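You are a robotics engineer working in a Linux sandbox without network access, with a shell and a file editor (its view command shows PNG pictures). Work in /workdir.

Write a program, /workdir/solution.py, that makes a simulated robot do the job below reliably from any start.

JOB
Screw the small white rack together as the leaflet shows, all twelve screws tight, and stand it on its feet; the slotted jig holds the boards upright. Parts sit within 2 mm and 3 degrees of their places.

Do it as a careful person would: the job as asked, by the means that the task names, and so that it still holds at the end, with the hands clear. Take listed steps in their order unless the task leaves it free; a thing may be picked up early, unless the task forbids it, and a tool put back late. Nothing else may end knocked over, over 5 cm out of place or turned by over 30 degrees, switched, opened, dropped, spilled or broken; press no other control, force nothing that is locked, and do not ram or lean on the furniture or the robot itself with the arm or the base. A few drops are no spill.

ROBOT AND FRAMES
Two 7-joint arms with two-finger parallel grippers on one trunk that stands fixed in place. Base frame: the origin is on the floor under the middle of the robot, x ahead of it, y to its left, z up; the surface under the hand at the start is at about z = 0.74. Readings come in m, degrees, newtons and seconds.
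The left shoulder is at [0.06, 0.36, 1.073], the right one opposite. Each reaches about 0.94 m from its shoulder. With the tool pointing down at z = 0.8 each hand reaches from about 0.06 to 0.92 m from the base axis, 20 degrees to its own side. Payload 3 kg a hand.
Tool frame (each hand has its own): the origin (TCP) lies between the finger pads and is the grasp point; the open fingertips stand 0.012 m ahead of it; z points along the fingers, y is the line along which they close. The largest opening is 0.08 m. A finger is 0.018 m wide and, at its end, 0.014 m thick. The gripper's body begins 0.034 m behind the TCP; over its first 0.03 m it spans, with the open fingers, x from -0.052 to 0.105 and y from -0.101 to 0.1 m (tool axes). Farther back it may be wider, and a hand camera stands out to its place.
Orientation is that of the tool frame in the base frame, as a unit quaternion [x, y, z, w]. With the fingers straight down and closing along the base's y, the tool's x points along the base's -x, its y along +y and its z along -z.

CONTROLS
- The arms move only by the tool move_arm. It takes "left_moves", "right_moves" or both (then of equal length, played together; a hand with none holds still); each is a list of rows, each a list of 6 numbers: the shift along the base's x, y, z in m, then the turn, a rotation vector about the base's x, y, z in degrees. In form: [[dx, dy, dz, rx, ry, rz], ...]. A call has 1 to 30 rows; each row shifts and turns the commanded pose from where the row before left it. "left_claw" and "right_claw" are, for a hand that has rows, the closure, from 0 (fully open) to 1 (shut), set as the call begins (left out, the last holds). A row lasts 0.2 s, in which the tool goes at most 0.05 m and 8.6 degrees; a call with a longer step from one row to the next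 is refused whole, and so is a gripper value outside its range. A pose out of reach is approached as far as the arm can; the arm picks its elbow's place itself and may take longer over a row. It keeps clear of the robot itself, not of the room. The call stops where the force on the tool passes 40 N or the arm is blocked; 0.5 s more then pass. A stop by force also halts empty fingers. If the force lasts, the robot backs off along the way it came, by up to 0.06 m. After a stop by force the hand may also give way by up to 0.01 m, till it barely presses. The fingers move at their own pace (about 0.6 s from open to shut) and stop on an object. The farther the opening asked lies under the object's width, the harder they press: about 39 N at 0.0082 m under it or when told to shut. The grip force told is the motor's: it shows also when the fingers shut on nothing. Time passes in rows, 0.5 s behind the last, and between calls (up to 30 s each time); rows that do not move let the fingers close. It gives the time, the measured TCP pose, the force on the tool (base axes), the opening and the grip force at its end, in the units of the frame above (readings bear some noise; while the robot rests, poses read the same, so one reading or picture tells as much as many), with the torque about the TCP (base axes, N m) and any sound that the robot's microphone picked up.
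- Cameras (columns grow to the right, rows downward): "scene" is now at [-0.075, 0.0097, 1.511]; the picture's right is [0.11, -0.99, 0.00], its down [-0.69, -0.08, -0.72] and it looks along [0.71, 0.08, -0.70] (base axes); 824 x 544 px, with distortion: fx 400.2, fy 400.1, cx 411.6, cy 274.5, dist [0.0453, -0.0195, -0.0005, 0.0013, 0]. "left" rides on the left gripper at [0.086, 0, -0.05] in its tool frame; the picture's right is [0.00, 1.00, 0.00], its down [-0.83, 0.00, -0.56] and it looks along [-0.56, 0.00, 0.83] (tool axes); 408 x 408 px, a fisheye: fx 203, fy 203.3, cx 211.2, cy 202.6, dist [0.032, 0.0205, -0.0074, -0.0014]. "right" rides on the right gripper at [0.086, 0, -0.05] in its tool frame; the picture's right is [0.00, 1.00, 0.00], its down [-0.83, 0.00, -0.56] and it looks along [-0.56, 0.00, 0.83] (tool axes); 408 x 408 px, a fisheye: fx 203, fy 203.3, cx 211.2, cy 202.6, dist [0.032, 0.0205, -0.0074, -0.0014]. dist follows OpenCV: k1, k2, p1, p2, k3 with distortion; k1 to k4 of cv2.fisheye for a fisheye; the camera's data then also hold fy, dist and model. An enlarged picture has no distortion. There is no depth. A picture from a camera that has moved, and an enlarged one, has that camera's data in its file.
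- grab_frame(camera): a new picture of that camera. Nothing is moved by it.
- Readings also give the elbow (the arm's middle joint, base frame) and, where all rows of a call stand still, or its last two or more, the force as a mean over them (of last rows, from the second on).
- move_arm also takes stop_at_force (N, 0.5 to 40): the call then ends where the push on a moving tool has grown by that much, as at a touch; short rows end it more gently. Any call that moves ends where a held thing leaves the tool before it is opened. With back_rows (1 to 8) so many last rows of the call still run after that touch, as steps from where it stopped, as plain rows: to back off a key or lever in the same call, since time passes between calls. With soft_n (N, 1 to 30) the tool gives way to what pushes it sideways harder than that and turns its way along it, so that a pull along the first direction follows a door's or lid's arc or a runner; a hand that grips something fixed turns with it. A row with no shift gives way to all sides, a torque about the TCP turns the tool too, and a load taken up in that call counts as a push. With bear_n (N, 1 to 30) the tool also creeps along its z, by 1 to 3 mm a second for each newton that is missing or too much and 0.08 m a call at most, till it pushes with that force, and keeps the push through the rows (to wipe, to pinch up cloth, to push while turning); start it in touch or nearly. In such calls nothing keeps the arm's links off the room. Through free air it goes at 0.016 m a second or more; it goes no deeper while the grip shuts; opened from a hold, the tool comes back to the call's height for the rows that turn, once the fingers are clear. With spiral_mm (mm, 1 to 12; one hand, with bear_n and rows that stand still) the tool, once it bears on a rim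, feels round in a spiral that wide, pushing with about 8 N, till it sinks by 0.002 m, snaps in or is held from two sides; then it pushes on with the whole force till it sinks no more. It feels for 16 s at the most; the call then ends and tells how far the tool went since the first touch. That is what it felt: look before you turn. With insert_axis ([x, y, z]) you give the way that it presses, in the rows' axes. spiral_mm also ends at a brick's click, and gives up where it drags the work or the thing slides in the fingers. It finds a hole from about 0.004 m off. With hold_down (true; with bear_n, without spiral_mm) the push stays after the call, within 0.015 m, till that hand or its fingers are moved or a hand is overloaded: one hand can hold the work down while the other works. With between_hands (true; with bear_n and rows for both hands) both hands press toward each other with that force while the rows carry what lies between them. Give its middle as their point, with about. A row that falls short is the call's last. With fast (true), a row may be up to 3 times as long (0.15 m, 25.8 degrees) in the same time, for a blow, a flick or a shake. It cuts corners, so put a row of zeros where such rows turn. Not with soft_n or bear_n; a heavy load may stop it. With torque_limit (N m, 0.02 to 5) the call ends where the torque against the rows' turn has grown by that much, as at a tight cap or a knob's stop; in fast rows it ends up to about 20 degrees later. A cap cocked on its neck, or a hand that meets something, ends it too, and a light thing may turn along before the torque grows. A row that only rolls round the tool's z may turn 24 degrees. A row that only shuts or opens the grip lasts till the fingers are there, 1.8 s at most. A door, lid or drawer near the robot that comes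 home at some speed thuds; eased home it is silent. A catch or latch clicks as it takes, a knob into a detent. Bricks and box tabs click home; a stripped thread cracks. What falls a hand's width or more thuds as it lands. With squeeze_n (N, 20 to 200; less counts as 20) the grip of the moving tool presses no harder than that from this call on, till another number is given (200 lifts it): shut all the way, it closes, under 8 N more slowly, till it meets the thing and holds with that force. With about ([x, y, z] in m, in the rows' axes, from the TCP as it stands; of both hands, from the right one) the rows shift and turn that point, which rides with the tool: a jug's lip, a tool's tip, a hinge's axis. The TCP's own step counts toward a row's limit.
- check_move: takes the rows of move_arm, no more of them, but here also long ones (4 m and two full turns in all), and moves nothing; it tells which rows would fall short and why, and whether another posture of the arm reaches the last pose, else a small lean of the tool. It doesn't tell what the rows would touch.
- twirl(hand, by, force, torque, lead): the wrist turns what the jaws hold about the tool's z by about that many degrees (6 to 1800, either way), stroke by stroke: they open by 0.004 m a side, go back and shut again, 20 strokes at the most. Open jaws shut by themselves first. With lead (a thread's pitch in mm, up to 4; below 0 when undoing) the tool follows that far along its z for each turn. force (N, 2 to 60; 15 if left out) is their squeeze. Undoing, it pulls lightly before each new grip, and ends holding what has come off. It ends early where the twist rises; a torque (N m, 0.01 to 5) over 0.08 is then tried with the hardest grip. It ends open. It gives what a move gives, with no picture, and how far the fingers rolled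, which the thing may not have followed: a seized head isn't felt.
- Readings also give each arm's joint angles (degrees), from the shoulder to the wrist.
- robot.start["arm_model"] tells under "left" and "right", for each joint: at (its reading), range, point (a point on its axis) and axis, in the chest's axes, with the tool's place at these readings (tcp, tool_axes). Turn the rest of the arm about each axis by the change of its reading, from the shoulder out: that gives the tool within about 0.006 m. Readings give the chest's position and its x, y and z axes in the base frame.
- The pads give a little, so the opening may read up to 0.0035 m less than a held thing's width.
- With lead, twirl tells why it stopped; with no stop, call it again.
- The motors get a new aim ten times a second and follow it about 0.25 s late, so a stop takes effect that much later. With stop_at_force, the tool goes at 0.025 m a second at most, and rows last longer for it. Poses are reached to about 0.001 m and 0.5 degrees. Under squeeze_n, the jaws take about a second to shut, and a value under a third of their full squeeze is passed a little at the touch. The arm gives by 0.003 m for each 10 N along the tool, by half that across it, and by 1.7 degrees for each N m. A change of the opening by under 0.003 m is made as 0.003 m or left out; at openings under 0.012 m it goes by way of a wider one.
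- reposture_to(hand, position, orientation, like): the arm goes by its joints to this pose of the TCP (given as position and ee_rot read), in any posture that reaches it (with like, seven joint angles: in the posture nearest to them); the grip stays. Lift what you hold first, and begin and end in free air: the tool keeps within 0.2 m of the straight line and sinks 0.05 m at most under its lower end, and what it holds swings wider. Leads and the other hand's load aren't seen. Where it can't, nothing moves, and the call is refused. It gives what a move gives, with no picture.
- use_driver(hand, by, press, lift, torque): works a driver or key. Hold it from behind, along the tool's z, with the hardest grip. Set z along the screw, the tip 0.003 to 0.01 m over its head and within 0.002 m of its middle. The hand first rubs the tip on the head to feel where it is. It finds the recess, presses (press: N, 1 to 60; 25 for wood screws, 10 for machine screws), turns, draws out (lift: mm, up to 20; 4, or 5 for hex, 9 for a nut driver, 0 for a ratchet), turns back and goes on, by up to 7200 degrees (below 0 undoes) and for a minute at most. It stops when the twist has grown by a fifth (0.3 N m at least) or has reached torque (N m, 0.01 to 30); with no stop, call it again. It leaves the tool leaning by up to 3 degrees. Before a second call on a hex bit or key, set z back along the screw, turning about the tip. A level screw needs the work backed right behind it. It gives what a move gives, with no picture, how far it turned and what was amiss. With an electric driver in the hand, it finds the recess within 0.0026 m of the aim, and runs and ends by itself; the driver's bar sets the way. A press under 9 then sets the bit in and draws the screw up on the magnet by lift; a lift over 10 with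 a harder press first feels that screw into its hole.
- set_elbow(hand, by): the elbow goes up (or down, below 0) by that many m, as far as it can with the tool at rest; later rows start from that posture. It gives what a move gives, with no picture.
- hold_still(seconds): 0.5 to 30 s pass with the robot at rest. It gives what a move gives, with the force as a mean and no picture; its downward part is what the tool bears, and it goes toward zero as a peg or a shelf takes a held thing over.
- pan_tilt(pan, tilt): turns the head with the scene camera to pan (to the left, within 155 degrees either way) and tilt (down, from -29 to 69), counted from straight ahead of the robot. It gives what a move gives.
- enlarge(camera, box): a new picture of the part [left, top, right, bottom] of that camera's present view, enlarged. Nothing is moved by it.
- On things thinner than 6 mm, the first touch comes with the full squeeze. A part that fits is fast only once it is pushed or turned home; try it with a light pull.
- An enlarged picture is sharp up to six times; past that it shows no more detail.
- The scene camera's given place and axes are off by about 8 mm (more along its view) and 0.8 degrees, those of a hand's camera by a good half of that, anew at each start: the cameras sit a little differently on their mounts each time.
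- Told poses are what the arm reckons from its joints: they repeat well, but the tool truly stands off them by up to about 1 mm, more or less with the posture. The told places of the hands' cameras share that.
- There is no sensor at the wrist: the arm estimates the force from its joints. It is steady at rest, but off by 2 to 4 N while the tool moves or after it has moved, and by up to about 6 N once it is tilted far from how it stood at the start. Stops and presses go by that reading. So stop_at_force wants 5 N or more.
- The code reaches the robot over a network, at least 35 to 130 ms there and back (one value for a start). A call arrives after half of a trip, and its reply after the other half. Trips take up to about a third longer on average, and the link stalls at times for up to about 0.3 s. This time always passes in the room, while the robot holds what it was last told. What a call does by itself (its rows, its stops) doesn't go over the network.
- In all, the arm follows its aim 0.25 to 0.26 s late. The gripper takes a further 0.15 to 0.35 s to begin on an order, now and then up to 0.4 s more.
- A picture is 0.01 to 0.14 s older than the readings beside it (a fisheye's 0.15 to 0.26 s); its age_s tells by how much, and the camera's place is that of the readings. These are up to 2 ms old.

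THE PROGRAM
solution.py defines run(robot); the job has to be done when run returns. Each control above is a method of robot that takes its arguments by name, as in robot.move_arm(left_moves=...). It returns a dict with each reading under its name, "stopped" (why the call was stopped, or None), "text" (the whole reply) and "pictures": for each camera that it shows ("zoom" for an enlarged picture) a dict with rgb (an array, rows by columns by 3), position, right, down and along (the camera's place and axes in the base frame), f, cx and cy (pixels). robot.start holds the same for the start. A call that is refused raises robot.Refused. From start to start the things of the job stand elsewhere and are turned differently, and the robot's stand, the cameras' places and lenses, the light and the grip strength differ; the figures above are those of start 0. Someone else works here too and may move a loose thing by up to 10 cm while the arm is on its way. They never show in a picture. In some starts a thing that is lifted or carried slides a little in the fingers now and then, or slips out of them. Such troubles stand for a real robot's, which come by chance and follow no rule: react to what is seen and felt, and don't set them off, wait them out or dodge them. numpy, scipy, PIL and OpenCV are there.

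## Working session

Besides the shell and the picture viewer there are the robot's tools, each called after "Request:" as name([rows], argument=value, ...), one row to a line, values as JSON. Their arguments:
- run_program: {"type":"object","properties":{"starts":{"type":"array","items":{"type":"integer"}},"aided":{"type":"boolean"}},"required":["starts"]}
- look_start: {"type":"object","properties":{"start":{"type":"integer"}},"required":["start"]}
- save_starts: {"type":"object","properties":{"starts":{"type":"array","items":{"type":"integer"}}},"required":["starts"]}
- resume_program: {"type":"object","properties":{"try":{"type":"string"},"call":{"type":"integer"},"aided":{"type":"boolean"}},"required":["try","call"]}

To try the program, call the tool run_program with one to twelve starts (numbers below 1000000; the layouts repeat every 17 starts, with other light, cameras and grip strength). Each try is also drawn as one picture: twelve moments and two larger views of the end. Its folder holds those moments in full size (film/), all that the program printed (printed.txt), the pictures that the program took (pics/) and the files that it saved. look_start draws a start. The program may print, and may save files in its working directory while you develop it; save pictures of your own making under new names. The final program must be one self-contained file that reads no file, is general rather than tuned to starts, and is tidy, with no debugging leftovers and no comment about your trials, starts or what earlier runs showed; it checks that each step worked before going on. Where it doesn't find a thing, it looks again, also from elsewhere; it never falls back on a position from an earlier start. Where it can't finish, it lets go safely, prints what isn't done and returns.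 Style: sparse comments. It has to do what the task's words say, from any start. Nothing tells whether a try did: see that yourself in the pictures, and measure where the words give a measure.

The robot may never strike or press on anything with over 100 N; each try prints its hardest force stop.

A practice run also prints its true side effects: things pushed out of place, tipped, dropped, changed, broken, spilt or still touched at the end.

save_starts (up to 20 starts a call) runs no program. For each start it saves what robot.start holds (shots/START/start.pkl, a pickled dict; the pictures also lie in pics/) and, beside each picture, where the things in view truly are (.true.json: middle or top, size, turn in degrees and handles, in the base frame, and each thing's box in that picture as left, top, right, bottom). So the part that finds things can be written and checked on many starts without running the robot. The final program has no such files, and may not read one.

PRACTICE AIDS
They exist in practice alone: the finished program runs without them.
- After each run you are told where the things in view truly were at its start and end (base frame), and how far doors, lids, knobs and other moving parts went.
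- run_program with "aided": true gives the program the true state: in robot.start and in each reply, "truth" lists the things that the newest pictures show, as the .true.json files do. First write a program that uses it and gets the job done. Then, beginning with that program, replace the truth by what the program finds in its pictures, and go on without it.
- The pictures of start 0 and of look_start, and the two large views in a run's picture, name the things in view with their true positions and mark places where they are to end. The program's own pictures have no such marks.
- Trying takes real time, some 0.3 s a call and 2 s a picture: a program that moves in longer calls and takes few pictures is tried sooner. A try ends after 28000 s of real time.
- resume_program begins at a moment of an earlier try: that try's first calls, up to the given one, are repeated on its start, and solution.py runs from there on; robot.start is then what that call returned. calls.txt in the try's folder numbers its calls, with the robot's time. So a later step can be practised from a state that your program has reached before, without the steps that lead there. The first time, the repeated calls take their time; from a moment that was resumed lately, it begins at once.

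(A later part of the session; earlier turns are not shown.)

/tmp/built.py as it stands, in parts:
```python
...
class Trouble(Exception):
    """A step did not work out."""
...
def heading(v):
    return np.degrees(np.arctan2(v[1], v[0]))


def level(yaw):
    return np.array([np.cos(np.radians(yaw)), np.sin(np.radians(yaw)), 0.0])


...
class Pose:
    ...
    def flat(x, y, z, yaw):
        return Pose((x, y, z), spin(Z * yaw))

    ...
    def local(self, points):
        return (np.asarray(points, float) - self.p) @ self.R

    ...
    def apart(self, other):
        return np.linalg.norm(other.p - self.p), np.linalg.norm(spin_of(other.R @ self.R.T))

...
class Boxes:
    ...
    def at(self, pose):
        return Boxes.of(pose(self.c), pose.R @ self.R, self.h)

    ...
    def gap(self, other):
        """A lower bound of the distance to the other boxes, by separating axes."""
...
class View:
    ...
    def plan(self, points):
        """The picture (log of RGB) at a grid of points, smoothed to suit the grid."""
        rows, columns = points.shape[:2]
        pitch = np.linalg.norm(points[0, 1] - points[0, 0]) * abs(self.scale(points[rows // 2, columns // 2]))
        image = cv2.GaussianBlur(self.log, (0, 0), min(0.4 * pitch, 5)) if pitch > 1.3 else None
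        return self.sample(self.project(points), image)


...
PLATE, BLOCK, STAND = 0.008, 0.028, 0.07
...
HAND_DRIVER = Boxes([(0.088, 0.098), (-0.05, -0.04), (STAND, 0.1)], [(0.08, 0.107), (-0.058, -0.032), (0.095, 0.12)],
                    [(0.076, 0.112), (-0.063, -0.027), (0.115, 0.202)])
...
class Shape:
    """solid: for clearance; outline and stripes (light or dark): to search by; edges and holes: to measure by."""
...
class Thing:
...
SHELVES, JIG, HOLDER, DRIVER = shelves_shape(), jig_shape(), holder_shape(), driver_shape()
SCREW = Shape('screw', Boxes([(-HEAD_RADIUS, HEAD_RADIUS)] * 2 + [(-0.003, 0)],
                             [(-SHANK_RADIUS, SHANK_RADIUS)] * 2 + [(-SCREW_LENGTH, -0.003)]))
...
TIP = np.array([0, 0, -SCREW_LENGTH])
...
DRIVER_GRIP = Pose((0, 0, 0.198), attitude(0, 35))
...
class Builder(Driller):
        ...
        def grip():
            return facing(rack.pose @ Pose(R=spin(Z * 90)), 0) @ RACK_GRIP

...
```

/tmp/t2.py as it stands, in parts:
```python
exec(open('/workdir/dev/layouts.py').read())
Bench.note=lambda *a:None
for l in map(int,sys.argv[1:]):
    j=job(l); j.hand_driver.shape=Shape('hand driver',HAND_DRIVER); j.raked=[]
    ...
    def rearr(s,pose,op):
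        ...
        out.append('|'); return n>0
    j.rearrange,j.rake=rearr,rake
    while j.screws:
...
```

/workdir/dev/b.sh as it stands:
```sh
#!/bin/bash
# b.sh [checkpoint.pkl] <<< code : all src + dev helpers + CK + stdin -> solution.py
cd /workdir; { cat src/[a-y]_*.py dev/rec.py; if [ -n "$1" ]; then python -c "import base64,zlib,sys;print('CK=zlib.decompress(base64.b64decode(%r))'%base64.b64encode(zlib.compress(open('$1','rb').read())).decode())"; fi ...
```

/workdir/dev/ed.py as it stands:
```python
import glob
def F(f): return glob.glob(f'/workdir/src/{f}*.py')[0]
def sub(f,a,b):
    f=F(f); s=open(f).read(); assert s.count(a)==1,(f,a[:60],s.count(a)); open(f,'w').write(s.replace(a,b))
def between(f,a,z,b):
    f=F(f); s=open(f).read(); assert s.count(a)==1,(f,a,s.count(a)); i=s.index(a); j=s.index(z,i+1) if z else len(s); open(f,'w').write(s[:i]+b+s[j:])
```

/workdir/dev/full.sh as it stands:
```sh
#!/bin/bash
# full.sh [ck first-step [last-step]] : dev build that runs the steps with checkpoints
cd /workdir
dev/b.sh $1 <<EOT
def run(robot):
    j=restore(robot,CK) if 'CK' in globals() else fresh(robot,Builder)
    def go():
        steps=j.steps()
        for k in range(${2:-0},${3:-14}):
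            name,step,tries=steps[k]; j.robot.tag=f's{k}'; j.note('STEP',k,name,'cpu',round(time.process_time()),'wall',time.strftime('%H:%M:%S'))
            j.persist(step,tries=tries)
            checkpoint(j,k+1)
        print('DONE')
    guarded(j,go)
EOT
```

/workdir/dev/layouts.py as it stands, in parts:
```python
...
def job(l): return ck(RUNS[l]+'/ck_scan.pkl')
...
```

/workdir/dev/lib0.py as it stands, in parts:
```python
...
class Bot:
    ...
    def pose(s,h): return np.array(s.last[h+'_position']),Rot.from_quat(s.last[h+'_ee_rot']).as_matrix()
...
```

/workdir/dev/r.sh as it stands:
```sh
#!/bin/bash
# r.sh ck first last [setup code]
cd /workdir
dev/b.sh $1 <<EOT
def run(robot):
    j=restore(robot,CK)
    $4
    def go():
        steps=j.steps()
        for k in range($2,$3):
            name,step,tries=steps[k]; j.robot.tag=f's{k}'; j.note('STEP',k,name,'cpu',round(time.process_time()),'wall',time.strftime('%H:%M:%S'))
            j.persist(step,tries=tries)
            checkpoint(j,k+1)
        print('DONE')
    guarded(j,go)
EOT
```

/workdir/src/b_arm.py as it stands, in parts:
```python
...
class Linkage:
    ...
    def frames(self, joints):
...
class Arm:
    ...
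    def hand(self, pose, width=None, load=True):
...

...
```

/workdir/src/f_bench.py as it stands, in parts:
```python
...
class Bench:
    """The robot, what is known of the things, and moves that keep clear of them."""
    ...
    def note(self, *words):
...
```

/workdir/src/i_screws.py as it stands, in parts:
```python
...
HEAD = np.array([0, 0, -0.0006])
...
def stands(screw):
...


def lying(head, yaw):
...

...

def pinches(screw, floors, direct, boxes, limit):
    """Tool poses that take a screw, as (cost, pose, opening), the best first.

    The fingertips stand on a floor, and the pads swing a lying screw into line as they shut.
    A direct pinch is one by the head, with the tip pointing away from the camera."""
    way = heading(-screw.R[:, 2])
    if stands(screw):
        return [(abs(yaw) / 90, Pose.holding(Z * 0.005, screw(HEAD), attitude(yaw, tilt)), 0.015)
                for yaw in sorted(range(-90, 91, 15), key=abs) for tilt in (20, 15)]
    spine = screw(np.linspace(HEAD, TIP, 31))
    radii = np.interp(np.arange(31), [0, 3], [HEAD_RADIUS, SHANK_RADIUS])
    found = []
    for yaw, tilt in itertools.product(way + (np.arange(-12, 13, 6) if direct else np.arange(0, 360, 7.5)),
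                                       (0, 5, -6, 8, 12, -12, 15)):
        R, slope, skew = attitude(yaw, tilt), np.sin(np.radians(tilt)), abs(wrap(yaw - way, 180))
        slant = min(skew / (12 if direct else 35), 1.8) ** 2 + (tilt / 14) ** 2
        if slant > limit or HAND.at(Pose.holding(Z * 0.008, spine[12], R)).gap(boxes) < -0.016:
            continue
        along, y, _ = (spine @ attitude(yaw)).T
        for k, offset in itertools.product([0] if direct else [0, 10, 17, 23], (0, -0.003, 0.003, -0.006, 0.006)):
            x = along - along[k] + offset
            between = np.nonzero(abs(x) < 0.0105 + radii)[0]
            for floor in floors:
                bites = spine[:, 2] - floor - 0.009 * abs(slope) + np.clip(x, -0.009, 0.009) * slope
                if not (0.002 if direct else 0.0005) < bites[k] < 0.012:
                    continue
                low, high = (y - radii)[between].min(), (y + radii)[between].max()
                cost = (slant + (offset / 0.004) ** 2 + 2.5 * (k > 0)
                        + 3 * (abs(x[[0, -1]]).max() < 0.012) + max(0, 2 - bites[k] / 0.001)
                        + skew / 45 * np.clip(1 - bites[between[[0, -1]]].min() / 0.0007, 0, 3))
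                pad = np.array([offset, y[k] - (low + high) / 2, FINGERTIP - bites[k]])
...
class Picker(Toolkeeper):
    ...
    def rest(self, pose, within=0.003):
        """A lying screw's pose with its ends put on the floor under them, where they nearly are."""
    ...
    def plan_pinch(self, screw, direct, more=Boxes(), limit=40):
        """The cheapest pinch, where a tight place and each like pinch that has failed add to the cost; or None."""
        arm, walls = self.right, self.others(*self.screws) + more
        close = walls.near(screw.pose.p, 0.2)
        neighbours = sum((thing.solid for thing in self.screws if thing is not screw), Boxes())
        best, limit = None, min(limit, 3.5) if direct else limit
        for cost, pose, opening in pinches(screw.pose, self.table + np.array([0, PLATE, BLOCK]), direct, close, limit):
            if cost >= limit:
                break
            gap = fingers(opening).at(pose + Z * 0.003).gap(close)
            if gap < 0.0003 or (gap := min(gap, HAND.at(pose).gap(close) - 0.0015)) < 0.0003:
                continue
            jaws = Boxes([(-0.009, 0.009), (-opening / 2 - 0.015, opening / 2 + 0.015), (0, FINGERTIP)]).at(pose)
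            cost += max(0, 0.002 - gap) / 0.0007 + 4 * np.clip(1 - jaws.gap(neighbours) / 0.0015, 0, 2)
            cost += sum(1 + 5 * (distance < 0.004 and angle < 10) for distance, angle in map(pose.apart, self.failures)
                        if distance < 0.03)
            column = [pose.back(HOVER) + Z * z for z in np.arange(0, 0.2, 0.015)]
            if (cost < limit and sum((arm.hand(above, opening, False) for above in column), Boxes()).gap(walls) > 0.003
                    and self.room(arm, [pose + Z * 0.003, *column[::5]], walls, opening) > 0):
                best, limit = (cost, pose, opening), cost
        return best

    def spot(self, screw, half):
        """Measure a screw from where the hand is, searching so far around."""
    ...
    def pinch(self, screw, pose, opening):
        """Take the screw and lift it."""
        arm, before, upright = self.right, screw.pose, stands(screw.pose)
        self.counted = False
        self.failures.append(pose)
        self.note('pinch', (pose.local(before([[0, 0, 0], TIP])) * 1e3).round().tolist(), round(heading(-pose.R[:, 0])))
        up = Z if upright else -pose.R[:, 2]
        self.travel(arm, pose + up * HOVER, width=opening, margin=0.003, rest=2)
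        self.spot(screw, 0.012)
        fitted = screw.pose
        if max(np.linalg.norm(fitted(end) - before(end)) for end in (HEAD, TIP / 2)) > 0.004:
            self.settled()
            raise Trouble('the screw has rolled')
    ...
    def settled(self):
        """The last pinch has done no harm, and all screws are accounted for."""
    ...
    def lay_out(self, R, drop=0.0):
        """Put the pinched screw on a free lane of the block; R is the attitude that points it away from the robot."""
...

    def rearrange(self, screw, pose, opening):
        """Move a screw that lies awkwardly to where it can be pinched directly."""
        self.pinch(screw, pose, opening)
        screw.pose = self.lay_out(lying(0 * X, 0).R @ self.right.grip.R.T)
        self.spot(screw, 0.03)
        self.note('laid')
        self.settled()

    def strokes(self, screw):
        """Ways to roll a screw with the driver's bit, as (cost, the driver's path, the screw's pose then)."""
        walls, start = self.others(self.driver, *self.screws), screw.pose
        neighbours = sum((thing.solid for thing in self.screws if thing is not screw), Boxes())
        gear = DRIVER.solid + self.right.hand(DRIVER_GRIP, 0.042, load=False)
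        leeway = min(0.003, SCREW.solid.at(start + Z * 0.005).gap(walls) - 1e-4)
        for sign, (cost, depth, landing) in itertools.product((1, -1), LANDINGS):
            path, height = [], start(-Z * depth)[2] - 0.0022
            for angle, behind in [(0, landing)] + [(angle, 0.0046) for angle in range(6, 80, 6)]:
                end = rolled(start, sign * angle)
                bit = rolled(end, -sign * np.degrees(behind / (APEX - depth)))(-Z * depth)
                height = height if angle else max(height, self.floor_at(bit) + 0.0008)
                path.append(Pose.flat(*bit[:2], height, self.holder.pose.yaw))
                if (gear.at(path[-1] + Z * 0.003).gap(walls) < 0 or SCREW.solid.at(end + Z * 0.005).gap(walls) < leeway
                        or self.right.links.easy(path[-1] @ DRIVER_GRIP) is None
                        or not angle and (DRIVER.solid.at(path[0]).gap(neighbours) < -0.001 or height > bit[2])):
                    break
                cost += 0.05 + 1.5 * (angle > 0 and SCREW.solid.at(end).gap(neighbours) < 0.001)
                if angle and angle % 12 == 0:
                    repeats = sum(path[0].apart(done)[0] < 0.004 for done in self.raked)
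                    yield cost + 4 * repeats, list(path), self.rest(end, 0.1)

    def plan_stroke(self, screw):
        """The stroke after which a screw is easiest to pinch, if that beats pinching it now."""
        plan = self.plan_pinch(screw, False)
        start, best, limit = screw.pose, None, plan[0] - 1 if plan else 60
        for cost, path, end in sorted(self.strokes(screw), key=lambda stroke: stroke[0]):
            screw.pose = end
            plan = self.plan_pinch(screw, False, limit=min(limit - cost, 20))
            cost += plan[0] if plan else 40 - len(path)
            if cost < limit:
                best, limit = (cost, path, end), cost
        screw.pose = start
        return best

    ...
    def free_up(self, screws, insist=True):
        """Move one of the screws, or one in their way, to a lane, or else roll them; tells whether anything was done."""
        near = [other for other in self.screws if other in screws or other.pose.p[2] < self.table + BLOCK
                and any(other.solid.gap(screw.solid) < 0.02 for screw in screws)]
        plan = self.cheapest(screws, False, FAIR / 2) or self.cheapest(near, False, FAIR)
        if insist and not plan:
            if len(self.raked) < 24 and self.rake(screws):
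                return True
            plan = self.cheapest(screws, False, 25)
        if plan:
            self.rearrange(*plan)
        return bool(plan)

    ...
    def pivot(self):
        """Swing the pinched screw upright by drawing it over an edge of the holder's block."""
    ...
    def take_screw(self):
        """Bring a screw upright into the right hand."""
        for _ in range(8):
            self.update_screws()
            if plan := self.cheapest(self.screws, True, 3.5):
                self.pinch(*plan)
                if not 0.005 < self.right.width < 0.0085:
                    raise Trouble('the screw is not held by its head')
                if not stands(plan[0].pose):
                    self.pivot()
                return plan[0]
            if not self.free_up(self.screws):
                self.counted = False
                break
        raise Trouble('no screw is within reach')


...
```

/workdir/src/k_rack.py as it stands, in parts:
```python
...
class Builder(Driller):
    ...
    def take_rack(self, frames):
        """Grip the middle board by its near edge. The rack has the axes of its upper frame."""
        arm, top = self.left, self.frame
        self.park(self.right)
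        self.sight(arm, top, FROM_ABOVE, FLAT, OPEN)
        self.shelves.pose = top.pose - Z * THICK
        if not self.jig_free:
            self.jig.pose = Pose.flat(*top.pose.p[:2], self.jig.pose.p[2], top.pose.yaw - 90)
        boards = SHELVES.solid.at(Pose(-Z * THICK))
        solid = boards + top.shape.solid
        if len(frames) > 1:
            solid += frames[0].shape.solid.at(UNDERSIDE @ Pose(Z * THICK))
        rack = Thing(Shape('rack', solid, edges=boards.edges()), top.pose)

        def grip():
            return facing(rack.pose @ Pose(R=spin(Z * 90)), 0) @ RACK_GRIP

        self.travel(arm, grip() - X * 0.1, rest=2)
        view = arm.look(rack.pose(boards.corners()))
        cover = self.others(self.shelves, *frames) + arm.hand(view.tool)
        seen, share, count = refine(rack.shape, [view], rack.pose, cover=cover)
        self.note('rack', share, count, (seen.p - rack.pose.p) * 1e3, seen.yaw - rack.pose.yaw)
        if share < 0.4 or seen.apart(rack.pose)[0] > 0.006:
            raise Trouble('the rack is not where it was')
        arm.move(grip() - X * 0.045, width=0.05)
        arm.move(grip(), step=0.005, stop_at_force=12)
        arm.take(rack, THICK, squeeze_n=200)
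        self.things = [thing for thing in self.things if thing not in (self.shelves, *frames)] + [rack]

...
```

Request:
resume_program(try="042_start20", call=842)

```text
start 20: the program ran to its end; ended at 1734 s after 390 calls; force stops 0; side effects: none; picture: runs/047_start20/film.png
truly, at the start (base frame, m): small ladder frame middle [0.645, -0.05, 0.747], turned -90.0 degrees; small shelf board middle [0.717, 0.403, 0.795], turned 0.0 degrees; small shelf board middle [0.717, 0.353, 0.795], turned 0.0 degrees; small shelf board middle [0.717, 0.303, 0.795], turned 0.0 degrees; small ladder frame middle [0.716, 0.196, 0.765], turned 0.0 degrees; electric cross screwdriver middle [0.822, -0.306, 0.901], turned -90.0 degrees; cross screwdriver middle [0.824, -0.395, 0.843], turned -90.0 degrees; way bar (green end pushed in: it drives in; red: o middle [0.817, -0.306, 0.85], slid to 0.005 (shut -0.005, open 0.005); screw holder middle [0.73, -0.35, 0.775], turned -90.0 degrees; electric cross screwdriver shaft middle [0.823, -0.305, 0.797], turned to -0.1 degrees (shut 0.0, open 360.0); shelf board insert middle [0.717, 0.278, 0.755], turned -90.0 degrees; slotted jig middle [0.797, -0.038, 0.76], turned -90.0 degrees
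truly, at the end (base frame, m): 
truly, parts that move: way bar (green end pushed in: it drives in; red: o slides from -5 (shut) to 5 (open) mm: 5 at the start, 5 to 5 on the way, 5 at the end; electric cross screwdriver shaft turns from 0 (shut) to 360 (open) degrees: -0.1 at the start, -18672.6 to -0.1 on the way, -18672.6 at the end
Traceback (most recent call last):
  File "solution.py", line 2142, in screw_frame
    self.persist(self.set_screw, index, tries=8)
    ~~~~~~~~~~~~^^^^^^^^^^^^^^^^^^^^^^^^^^^^^^^^
  File "solution.py", line 1141, in persist
    return step(*arguments)
  File "solution.py", line 1987, in set_screw
    screw = self.take_screw()
  File "solution.py", line 1930, in take_screw
    raise Trouble('no screw is within reach')
<run_path>.Trouble: no screw is within reach
```

```bash
cd /workdir; cat runs/047_start20/notes.txt | grep -v "shifts\|edges\|holes \|spot\|down" | cut -c1-250
```

```text
1128.2 #844 cost True 0.0 [-0.113 -0.131  0.005]
1128.2 #844 pinch [[1.0, -0.0, 8.0], [-29.0, -0.0, 10.0]] 128
1129.3 #845 elbow [ 10.8 -33.5 -21.9 150.6 -13.3  61.6  -1.4] [  1.4 -32.  -13.2 150.8  -7.7  60.6  -6.1] [-13.5268 -31.281    0.9442 151.0242   0.5646  60.2545 -13.    ] [0.2005 0.2589 0.5258]
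1140.7 #853 width 0.0068
1146.1 #855 elbow [ 31.9  40.4 -33.2 107.8  21.4  73.1 -13.3] [ 15.6  35.7 -15.3 108.4   9.8  70.4  -5.4] [  1.3674  34.5071  -0.2257 108.7227   1.1234  69.7631   1.    ] [ 0.6246 -0.0695  0.0853]
1153.2 #858 pivoted [ -0.5  23.5   6.9 144.5  22.3 -13.8 -17. ]
1157.0 #862 in hand 0.71 [ 2.5856  1.0563 -0.7662] [-1.8591  5.1938 -0.0469]
1161.2 #867 in 12.888021590364618 0.013
1163.5 #869 cost True 0.0 [-0.059 -0.123  0.005]
1163.5 #869 pinch [[1.0, 0.0, 8.0], [-29.0, -0.0, 10.0]] 162
1176.0 #877 width 0.0068
1182.6 #879 elbow [ 30.5  39.9 -31.7 107.7  19.8  73.3 -12.5] [  6.6  34.8  -5.8 108.3   4.3  70.5  -1.4] [  1.3688  34.4642  -0.2266 108.7647   1.124   69.764    1.    ] [-0.0726  0.0183  1.0687]
1189.4 #882 pivoted [  4.1  22.7  -0.7 145.6   7.5 -13.2  -3.5]
1194.0 #887 in hand 0.75 [ 0.3484  1.195  -0.864 ] [-1.1381 -1.7315 -0.0451]
1198.2 #892 in 13.906385587737603 0.013
1201.9 #895 cost True 0.0 [-0.006 -0.133  0.005]
1201.9 #895 pinch [[1.0, -0.0, 8.0], [-29.0, -0.0, 10.0]] 66
1211.0 #902 width 0.0065
1220.6 #906 pivoted [ -0.1  23.2   6.3 144.8  22.  -13.4 -17.1]
1225.3 #910 in hand 0.78 [ 0.4263  0.5987 -1.3163] [ 0.9132 -5.1518  0.1041]
1229.6 #915 in 13.05934981861867 0.013
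1231.8 #917 cost True 1.4 [ 0.042 -0.111  0.005]
1231.8 #917 pinch [[1.0, 0.0, 9.0], [-29.0, -6.0, 7.0]] 97
1243.0 #925 width 0.0062
1247.5 #927 elbow [ 24.7  37.9 -25.4 108.   16.3  72.1  -9.5] [ 16.8  36.1 -16.8 108.1  11.   71.1  -6. ] [  1.3693  34.4717  -0.2297 108.6212   1.1234  69.9001   1.    ] [-0.2037 -0.2097  0.1022]
1253.3 #929 the screw slipped from the right hand; trying again
1258.1 #936 elbow [ 39.2  21.4 -27.2 105.6  11.5  40.9   0.1] [ 39.2  21.4 -27.1 105.7  11.5  40.8   0.1] [ 14.5254  19.1392  -0.314  105.9646  -2.7109  40.0399   9.    ] [-0.4331 -0.5841 -0.2147]
1261.3 #942 elbow [ 25.7  30.5 -26.7  92.3  17.3  45.9  -8.1] [ 13.6  28.3 -12.1  92.7   7.   44.6  -2.2] [ 3.4703 27.7111 -0.161  92.7415 -0.5135 44.5549  2.    ] [-0.1334 -1.0292 -0.1362]
1263.2 #947 screws 3 [(np.float64(0.042), np.float64(-0.018), np.float64(0.012), -137), (np.float64(0.002), np.float64(-0.053), np.float64(0.012), 33), (np.float64(-0.141), np.float64(0.009), np.float64(0.012), -92)]
1263.2 #947 stroke 9.3 3 [ 0.042 -0.018  0.012]
1263.2 #947 stroke 5.4 7 [ 0.002 -0.053  0.012]
1315.7 #961 raked None
1326.0 #968 raked None
1355.5 #978 spiral [1.4315 0.1862 0.2936]
1387.1 #1015 screws 2 [(np.float64(0.027), np.float64(-0.072), np.float64(0.012), 68), (np.float64(0.031), np.float64(-0.01), np.float64(0.012), -123)]
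1387.1 #1015 cost False 5.2 [ 0.027 -0.072  0.012]
1387.1 #1015 pinch [[3.0, -4.0, 11.0], [-21.0, 11.0, 19.0]] 38
1428.9 #1023 width 0.0065
1429.8 #1024 elbow [-19.2  46.9  14.5  96.9  -3.3  29.1 -45.6] [-19.2  46.7  14.5  96.9  -3.3  29.1 -45.6] [ -6.8791  45.718    1.3161  96.4852  14.9497  29.9906 -57.    ] [0.1 0.2 1.2]
1436.2 #1030 laid
1436.2 #1030 cost True 0.0 [-0.078  0.013  0.032]
1436.2 #1030 pinch [[1.0, 0.0, 10.0], [-29.0, 0.0, 12.0]] 6
1444.8 #1038 width 0.0068
1453.7 #1042 pivoted [  7.   23.8  -4.1 144.1   3.  -12.8   2.2]
1459.7 #1046 in hand 0.72 [ 2.3738  1.1293 -0.3056] [0.7741 2.2482 0.0122]
1464.1 #1051 in 12.806531749358307 0.013
1467.7 #1054 cost False 5.5 [ 0.031 -0.01   0.012]
1467.7 #1054 pinch [[0.0, -7.0, 11.0], [-18.0, 17.0, 11.0]] -176
1481.6 #1062 width 0.0062
1482.6 #1063 elbow [ -17.6   49.2   19.3   92.5  -23.6   36.1 -171. ] [ -11.6   47.8   12.3   93.   -14.8   34.7 -176.1] [  -0.6391   46.83      0.1669   93.4626    0.277    33.753  -185.    ] [ 0.1 -0.5  0.4]
1495.1 #1070 laid
1495.1 #1070 cost True 0.0 [-0.074  0.011  0.032]
1495.1 #1070 pinch [[1.0, 0.0, 10.0], [-29.0, -0.0, 12.0]] 18
1503.9 #1078 width 0.0065
1512.3 #1082 pivoted [  4.6  23.9   0.2 143.9  12.5 -13.2  -6.2]
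1517.7 #1086 in hand 0.81 [ 0.367   1.5222 -0.7304] [-10.6415  -7.259   -0.1481]
1521.0 #1090 in 13.577818241119587 0.013
1529.7 #1107 screws 1 [(np.float64(-0.141), np.float64(0.009), np.float64(0.012), -94)]
1529.7 #1107 no screw is within reach; trying again
1555.6 #1122 screws 1 [(np.float64(-0.14), np.float64(0.008), np.float64(0.012), -94)]
1555.6 #1122 no screw is within reach; trying again
1579.1 #1137 screws 1 [(np.float64(-0.102), np.float64(-0.092), np.float64(0.006), 179)]
1579.1 #1137 no screw is within reach; trying again
1601.9 #1152 screws 1 [(np.float64(-0.142), np.float64(-0.019), np.float64(0.007), 86)]
1601.9 #1152 no screw is within reach; trying again
1625.1 #1167 screws 1 [(np.float64(-0.141), np.float64(0.009), np.float64(0.012), -94)]
1625.1 #1167 no screw is within reach; trying again
1673.1 #1202 screws 0 []
1673.1 #1202 no screw is within reach; trying again
1709.6 #1217 screws 1 [(np.float64(-0.141), np.float64(0.009), np.float64(0.012), -94)]
1709.6 #1217 no screw is within reach; trying again
1734.0 #1232 screws 1 [(np.float64(-0.141), np.float64(0.009), np.float64(0.012), -94)]
```

```bash
cd /workdir; cat > /tmp/p.py <<'EOF'
exec(open('/workdir/dev/ed.py').read())
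sub('i_s','def pinches(screw, floors, direct, boxes, limit):','def pinches(screw, holder, direct, boxes, limit):')
sub('i_s','''itertools.product(way + (np.arange(-12, 13, 6) if direct else np.arange(0, 360, 7.5)),
                                       (0, 5, -6, 8, 12, -12, 15)):''','''itertools.product(way + np.arange(-12, 13, 6) if direct else holder.yaw + np.arange(0, 360, 7.5),
                                       (0, 5, -6, 8, 12, -12, 15)):''')
sub('i_s','(0, -0.003, 0.003, -0.006, 0.006)):','(0, -0.003, 0.003, -0.0055, 0.0055, -0.0075, 0.0075)):')
sub('i_s','for floor in floors:','for floor in holder.p[2] + np.array([0, PLATE, BLOCK]):')
sub('i_s','pinches(screw.pose, self.table + np.array([0, PLATE, BLOCK]), direct','pinches(screw.pose, self.holder.pose, direct')
sub('i_s','''                    yield cost + 4 * repeats, list(path), self.rest(end, 0.1)
''','''                    yield cost, list(path), self.rest(end, 0.1)
        for turn, aside in itertools.product((-15, 15), (0, 0.001)):
            way = level(heading(-start.R[:, 2]) + turn)
            first = start.p + start.R[:, 2] * 0.007 + np.cross(Z, way) * aside * np.sign(turn) - Z * 0.0025
            path = [Pose.flat(*(first + way * far), self.holder.pose.yaw) for far in np.arange(0, 0.045, 0.004)]
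            if all(gear.at(pose + Z * 0.003).gap(walls) > -0.0005 for pose in path):
                yield 14 + 500 * aside, path, self.rest(start + way * 0.025, 0.1)
''')
sub('i_s','''                    repeats = sum(path[0].apart(done)[0] < 0.004 for done in self.raked)
''','')
sub('i_s','''            screw.pose = end
''','''            screw.pose = end
            cost += 4 * sum(path[0].apart(done)[0] < 0.004 for done in self.raked)
''')
sub('i_s','''"""Ways to roll a screw with the driver's bit, as''','''"""Ways to roll a screw or shove its head with the driver's bit, as''')
between('i_s','    def rearrange(self','    def strokes(','''    def put_aside(self, screw):
        """Lay the pinched screw where it can be pinched directly."""
        screw.pose = self.lay_out(lying(0 * X, 0).R @ self.right.grip.R.T)
        self.spot(screw, 0.03)
        self.note('laid')
        self.settled()

''')
sub('i_s','''            self.rearrange(*plan)
''','''            self.pinch(*plan)
            self.put_aside(plan[0])
''')
between('i_s','''                self.pinch(*plan)
                if not 0.005''','''                self.counted = False
                break''','''                screw, upright = plan[0], stands(plan[0].pose)
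                laid_out = screw.pose.p[2] > self.table + BLOCK
                self.pinch(*plan)
                if (0.005 if laid_out else 0.0063) < self.right.width < 0.0085:
                    if not upright:
                        self.pivot()
                    return screw
                if upright:
                    raise Trouble('the screw is not held by its head')
                self.put_aside(screw)
            elif not self.free_up(self.screws):
''')
EOF
python /tmp/p.py; sed -i 's/j.rearrange,j.rake=rearr,rake/j.pinch,j.rake,j.put_aside=rearr,rake,lambda s:None/' /tmp/t2.py; python /tmp/t2.py 2 15 & cat > /tmp/t4.py <<'EOF'
exec(open('/workdir/dev/layouts.py').read())
Bench.note=lambda *a:None
j=job(11); j.hand_driver.shape=Shape('hand driver',HAND_DRIVER); j.raked=[]; j.jig.pose=j.work_place; j.frames[0].pose=j.frames[1].pose+Z*0.014
j.things=[t for t in j.things if t.shape is not SCREW]; H=j.holder.pose
for head,yaw in (((-0.1413,0.009,0.0118),-92),((-0.1413,0.009,0.0118),88),((-0.08,-0.094,0.0038),2),((0.0014,0.0,0.0118),90),((0.057,0.0,0.0118),90),((-0.149,0.0,0.0038),90)):
    s=Thing(SCREW,j.rest(lying(H(head),H.yaw+yaw))); j.things.append(s); p=j.plan_pinch(s,False); st=j.plan_stroke(s)
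    print(head,yaw,p and (round(p[0],1),p[2],p[1].local(s.pose([HEAD,TIP])).round(4).tolist()),st and (round(st[0],1),len(st[1]))); j.things.remove(s)
j=job(2); print(j.holder.pose.p)
EOF
python /tmp/t4.py; wait
```

```text
(-0.1413, 0.009, 0.0118) -92 (np.float64(10.5), np.float64(0.039910367570464005), [[-0.0055, 0.0136, 0.0082], [-0.0045, -0.0157, 0.0102]]) None
(-0.1413, 0.009, 0.0118) 88 (np.float64(10.8), np.float64(0.03991036762633387), [[-0.0075, -0.0136, 0.0082], [-0.0085, 0.0157, 0.0102]]) None
(-0.08, -0.094, 0.0038) 2 (np.float64(9.9), np.float64(0.03991036762642241), [[-0.0075, 0.0136, 0.0089], [-0.0083, -0.0157, 0.011]]) None
(0.0014, 0.0, 0.0118) 90 (np.float64(11.5), np.float64(0.0399282335610927), [[0.0075, -0.0136, 0.0083], [0.0077, 0.0157, 0.0104]]) None
(0.057, 0.0, 0.0118) 90 None None
(-0.149, 0.0, 0.0038) 90 (np.float64(9.8), np.float64(0.0399282335610927), [[-0.0075, -0.0136, 0.0074], [-0.0075, 0.0157, 0.0095]]) None
[ 0.7791 -0.2002  0.7392]
2 116 D D D D D 2/41 3/56 5/63 7/83 8/85 R30 R2 | 2/25 R40 | R42 | R35 | R35 | R36 | R36 | R39 | R39 | R40 | R40 | R43 | R43 | R44 | R44 | R47 | R47 | R48 | R48 | R51 | R51 | R52 | R52 | LEFT [[[131.0, 122.0, 4.0], [125.0, 93.0, 2.0]]] 0.78
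15 28 D 1/33 1/7 2/55 3/0 3/3 3/3 D 4/16 4/21 5/61 R4 | D LEFT [] 0.73
```

```bash
cd /workdir; cat >> /tmp/t4.py <<'EOF'
j=job(11); j.hand_driver.shape=Shape('hand driver',HAND_DRIVER); j.raked=[]; H=j.holder.pose
gear = DRIVER.solid + j.right.hand(DRIVER_GRIP, 0.042, load=False)
for y in (-0.007,0.02,-0.045,0.06):
  P=Pose.flat(*H([0.057,y,0.013]),H.yaw); print(y,[(t.shape.name,round(gear.at(P).gap(t.solid),4)) for t in j.things if gear.at(P).gap(t.solid)<0.003])
EOF
python /tmp/t4.py | tail -n 4;  dev/r.sh runs/042_start20/ck_11.pkl 11 14 "j.raked=[]; j.hand_driver.shape=Shape('hand driver',HAND_DRIVER)"
```

```text
-0.007 [('holder', np.float64(0.0)), ('driver', np.float64(0.0007)), ('hand driver', np.float64(-0.001))]
0.02 [('holder', np.float64(0.0)), ('driver', np.float64(-0.006))]
-0.045 [('holder', np.float64(0.0)), ('hand driver', np.float64(-0.003)), ('screw', np.float64(-0.0003))]
0.06 [('holder', np.float64(0.0)), ('driver', np.float64(-0.01))]
```

Request:
resume_program(try="042_start20", call=842)

```text
start 20: the program ran to its end; ended at 1636 s after 371 calls; force stops 0; side effects: none; picture: runs/048_start20/film.png
truly, at the start (base frame, m): small ladder frame middle [0.645, -0.05, 0.747], turned -90.0 degrees; small shelf board middle [0.717, 0.403, 0.795], turned 0.0 degrees; small shelf board middle [0.717, 0.353, 0.795], turned 0.0 degrees; small shelf board middle [0.717, 0.303, 0.795], turned 0.0 degrees; small ladder frame middle [0.716, 0.196, 0.765], turned 0.0 degrees; electric cross screwdriver middle [0.822, -0.306, 0.901], turned -90.0 degrees; cross screwdriver middle [0.824, -0.395, 0.843], turned -90.0 degrees; way bar (green end pushed in: it drives in; red: o middle [0.817, -0.306, 0.85], slid to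 0.005 (shut -0.005, open 0.005); screw holder middle [0.73, -0.35, 0.775], turned -90.0 degrees; electric cross screwdriver shaft middle [0.823, -0.305, 0.797], turned to -0.1 degrees (shut 0.0, open 360.0); shelf board insert middle [0.717, 0.278, 0.755], turned -90.0 degrees; slotted jig middle [0.797, -0.038, 0.76], turned -90.0 degrees
truly, at the end (base frame, m): small ladder frame middle [0.62, -0.143, 0.895], turned 91.0 degrees; small shelf board middle [0.62, -0.051, 0.975], turned 90.0 degrees; small shelf board middle [0.62, -0.051, 0.875], turned 90.0 degrees; small shelf board middle [0.62, -0.051, 0.775], turned 90.0 degrees; small ladder frame middle [0.62, 0.041, 0.895], turned 62.0 degrees
truly, parts that move: way bar (green end pushed in: it drives in; red: o slides from -5 (shut) to 5 (open) mm: 5 at the start, 5 to 5 on the way, 5 at the end; electric cross screwdriver shaft turns from 0 (shut) to 360 (open) degrees: -0.1 at the start, -33983.1 to -0.1 on the way, -33983.1 at the end
DONE
```

View /workdir/runs/048_start20/film.png

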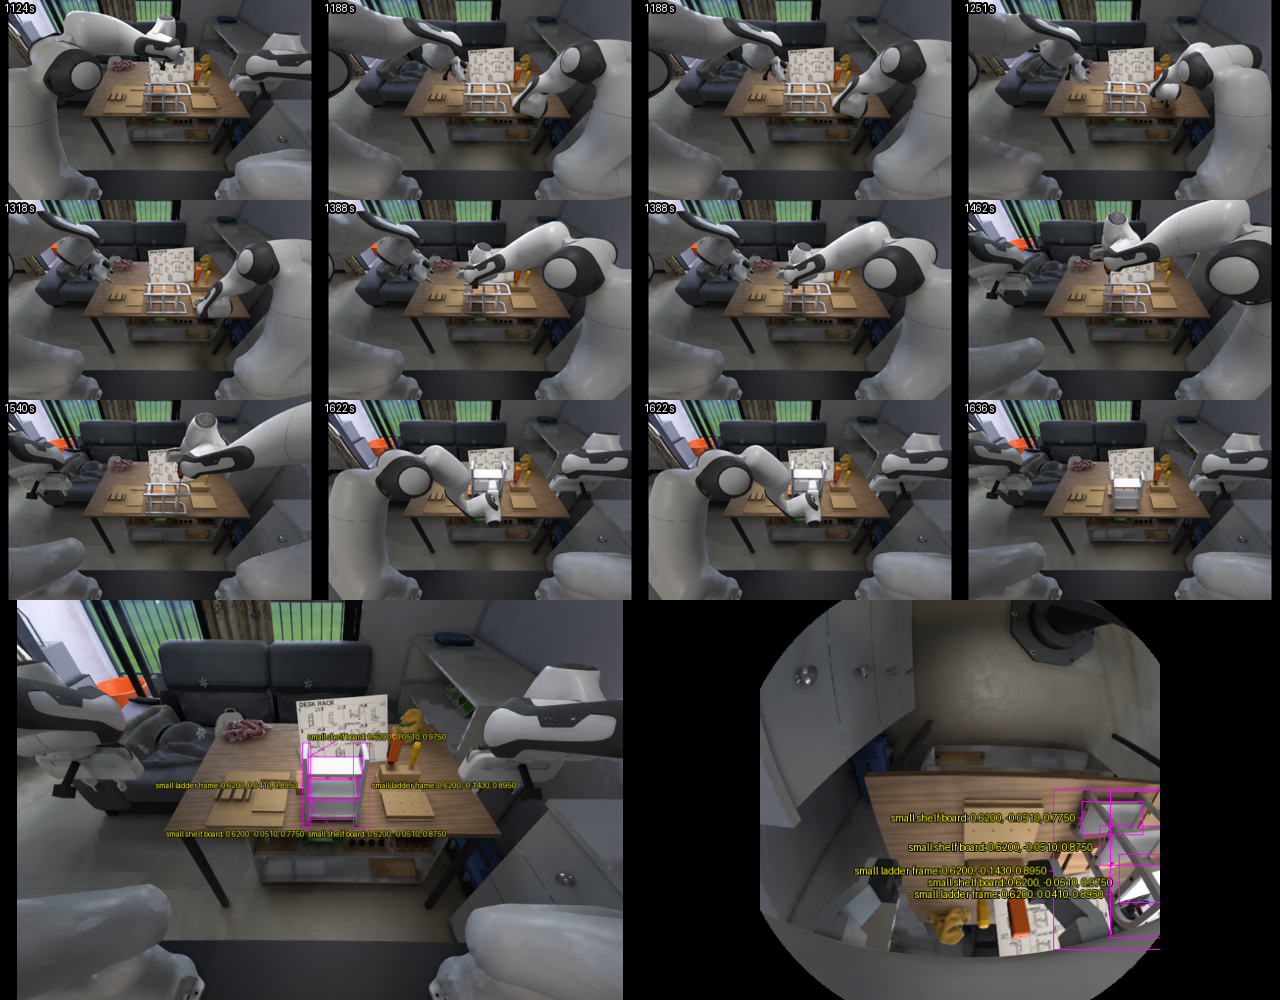

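```bash
cd /workdir; cat runs/048_start20/notes.txt | grep -v "shifts\|edges\|holes \|spot\|elbow\|pivoted\| run " | cut -c1-170
```

```text
1124.0 #842 STEP 11 screw that down cpu 0 wall 22:50:16
1128.2 #844 cost True 0.0 [-0.113 -0.131  0.005]
1128.2 #844 pinch [[1.0, -0.0, 7.0], [-29.0, -0.0, 9.0]] 128
1138.2 #851 down [0.5437 0.8161 0.3755]
1140.5 #853 width 0.0068
1157.0 #862 in hand 0.71 [ 2.7149  0.9896 -1.2066] [ 0.6898  4.903  -0.013 ]
1161.3 #867 in 13.032747804488153 0.013
1163.6 #869 cost True 0.0 [-0.059 -0.123  0.005]
1163.6 #869 pinch [[1.0, 0.0, 7.0], [-29.0, -0.0, 9.0]] 162
1173.7 #875 down [0.165  0.0285 0.7232]
1175.9 #877 width 0.0068
1192.6 #886 in hand 0.74 [ 1.8801  1.279  -1.2553] [-3.4014  0.4436 -0.0034]
1197.0 #891 in 12.774141471466272 0.013
1200.7 #894 cost True 0.0 [-0.006 -0.133  0.005]
1200.7 #894 pinch [[1.0, -0.0, 7.0], [-29.0, -0.0, 9.0]] 66
1208.6 #900 down [0.4285 0.0853 0.5522]
1211.2 #902 width 0.0065
1226.5 #911 in hand 0.81 [ 1.7967  1.6044 -1.1799] [-2.1843  0.6631  0.0035]
1230.8 #916 in 13.61176887055593 0.013
1233.0 #918 cost True 1.6 [ 0.042 -0.111  0.005]
1233.0 #918 pinch [[1.0, 0.0, 8.0], [-29.0, -6.0, 6.0]] 97
1242.0 #924 down [0.2192 0.3045 0.4032]
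1244.5 #926 width 0.0062
1253.3 #932 laid
1253.3 #932 cost True 0.0 [-0.077  0.011  0.032]
1253.3 #932 pinch [[1.0, 0.0, 8.0], [-29.0, 0.0, 10.0]] -10
1259.0 #938 down [-0.0196  0.4603 -0.3198]
1261.5 #940 width 0.0065
1275.8 #949 in hand 0.81 [ 1.5085  1.5114 -0.7235] [-1.2707  0.2129  0.0031]
1280.0 #954 in 13.000101639999873 0.013
1283.7 #957 cost False 4.7 [ 0.001 -0.053  0.013]
1283.7 #957 pinch [[9.0, -6.0, 7.0], [-16.0, 11.0, 11.0]] -1
1293.1 #962 down [-0.2307  0.0501  0.1794]
1296.7 #964 width 0.0062
1303.0 #970 laid
1303.0 #970 cost True 0.0 [-0.077  0.012  0.032]
1303.0 #970 pinch [[1.0, 0.0, 8.0], [-29.0, 0.0, 10.0]] 4
1308.8 #976 down [ 0.0114 -0.1036 -0.6653]
1311.1 #978 width 0.0068
1325.0 #986 in hand 0.81 [ 0.7637  1.6688 -1.3041] [-5.0609 -2.6033  0.0129]
1329.3 #991 in 13.57145771871815 0.013
1331.7 #993 cost False 4.5 [ 0.047 -0.012  0.013]
1331.7 #993 pinch [[24.0, -9.0, 11.0], [-3.0, 3.0, 10.0]] -166
1342.8 #999 down [-0.3656 -0.5563  0.093 ]
1345.5 #1001 width 0.0028
1359.5 #1009 laid
1359.5 #1009 cost True 0.0 [-0.072  0.013  0.032]
1359.5 #1009 pinch [[1.0, -0.0, 8.0], [-29.0, 0.0, 10.0]] -1
1365.3 #1015 down [ 0.3682 -0.2644 -0.4692]
1367.8 #1017 width 0.0065
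1381.2 #1025 in hand 0.85 [ 0.1595  1.6382 -1.2078] [-10.3959  -5.5996   0.2578]
1386.1 #1030 in 13.145696574814348 0.013
1409.5 #1045 stud 0 [-2.1441  2.1738  0.    ] [-0.1025  0.312  12.6056]
1415.7 #1051 seat [ 0.2816 -0.6335 -0.9083] [ 2.6 -1.6  2.6]
1422.5 #1058 seat [-2.6468  0.275  -0.301 ] [ 2.3 -1.   3. ]
1428.2 #1064 seat [ 1.4585  1.8616 -0.2938] [ 1.  -1.   2.1]
1432.6 #1068 seat [-0.1048  2.4682 -0.1926] [ 1.4 -0.6  3.2]
1437.2 #1072 seat [ 0.7429 -0.9555 -2.6546] [ 0.9 -2.   2.5]
1452.7 #1082 stud 0 [-2.1012  0.7226  0.    ] [ 0.0428 -0.099   0.0471]
1455.6 #1086 stud 1 [-1.2894  0.5191  0.    ] [-0.6851 -0.3833 12.76  ]
1461.8 #1092 seat [ 0.5821  0.145  -3.0588] [ 3.7 -0.8  1.1]
1477.2 #1102 stud 1 [-1.175   0.4627  0.    ] [ 0.9446  0.6948 -2.5854]
1480.3 #1106 stud 2 [-1.3738  0.639   0.    ] [ 0.8988  0.4573 12.7679]
1484.1 #1109 seat [-1.1463 -0.3886 -3.4376] [ 0.5 -1.8  0.8]
1497.4 #1118 stud 2 [-1.5544  0.169   0.    ] [-0.0299 -0.1168  0.1958]
1507.2 #1124 stud 3 [ 0.1878 -0.154   0.    ] [-0.5106 -0.1807 12.9955]
1512.2 #1129 seat [ 1.1832  0.5446 -3.8153] [ 4.3 -2.4  2.4]
1531.9 #1141 stud 3 [0.4098 0.5295 0.    ] [ 1.3059  0.6698 -3.0142]
1538.1 #1146 stud 4 [-1.479  -0.0132  0.    ] [ 0.955   0.4771 12.6485]
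1543.1 #1151 seat [-0.5329 -0.395  -2.794 ] [ 1.  -0.7  1.7]
1556.5 #1160 stud 4 [-0.812  1.05   0.   ] [-0.0865 -0.113   0.3406]
1559.4 #1164 stud 5 [-0.1751 -0.8981  0.    ] [ 0.9807  0.2337 12.7641]
1564.4 #1169 seat [-1.0476 -0.2725 -3.5059] [ 0.3 -2.1  1. ]
1577.9 #1178 stud 5 [-0.6265 -0.3512  0.    ] [ 0.1723  0.049  -0.3752]
1584.3 #1185 down stopped in row 4 (right hand): the force on the tool changed by as much as was asked; the commanded pose now lies on the row's line, as far along as the
1592.5 #1186 spiral [-2.905   0.3706 -0.4066]
1595.0 #1188 CK 12
1595.0 #1188 STEP 12 stand the rack on its feet cpu 11 wall 23:12:32
1608.3 #1197 rack 0.4461883408071749 199 [-1.8023 -1.1203  0.    ] -0.4152908101164883
1617.2 #1202 above [ 0.3  1.  -3.4] [-0.09, 0.92, -0.43]
1621.8 #1203 turned [-0.8  2.3 -4.5] [-0.39, 0.57, -0.3] [  30.6   33.6   21.1  115.6 -131.3   76.4   57.9]
1625.4 #1205 down None [ 0.5474 -0.7501  0.3362] [-0.5  3.1  4.7]
1629.4 #1207 CK 13
1629.4 #1207 STEP 13 see that it stands cpu 12 wall 23:14:11
1635.7 #1213 standing 0.6820512820512821 1064 [ 6.2734  0.     -7.853 ]
1635.7 #1213 CK 14
```

```bash
cd /workdir; cat > /tmp/p.py <<'EOF'
exec(open('/workdir/dev/ed.py').read())
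sub('k_',"if share < 0.4 or seen.apart","if share < 0.3 or seen.apart")
EOF
python /tmp/p.py; cp -r src /tmp/src_049; dev/full.sh; df -h /workdir | tail -n 1; du -sh runs
```

```text
/dev/vda        252G  2.8G   79G   4% /
1.4G	runs
```

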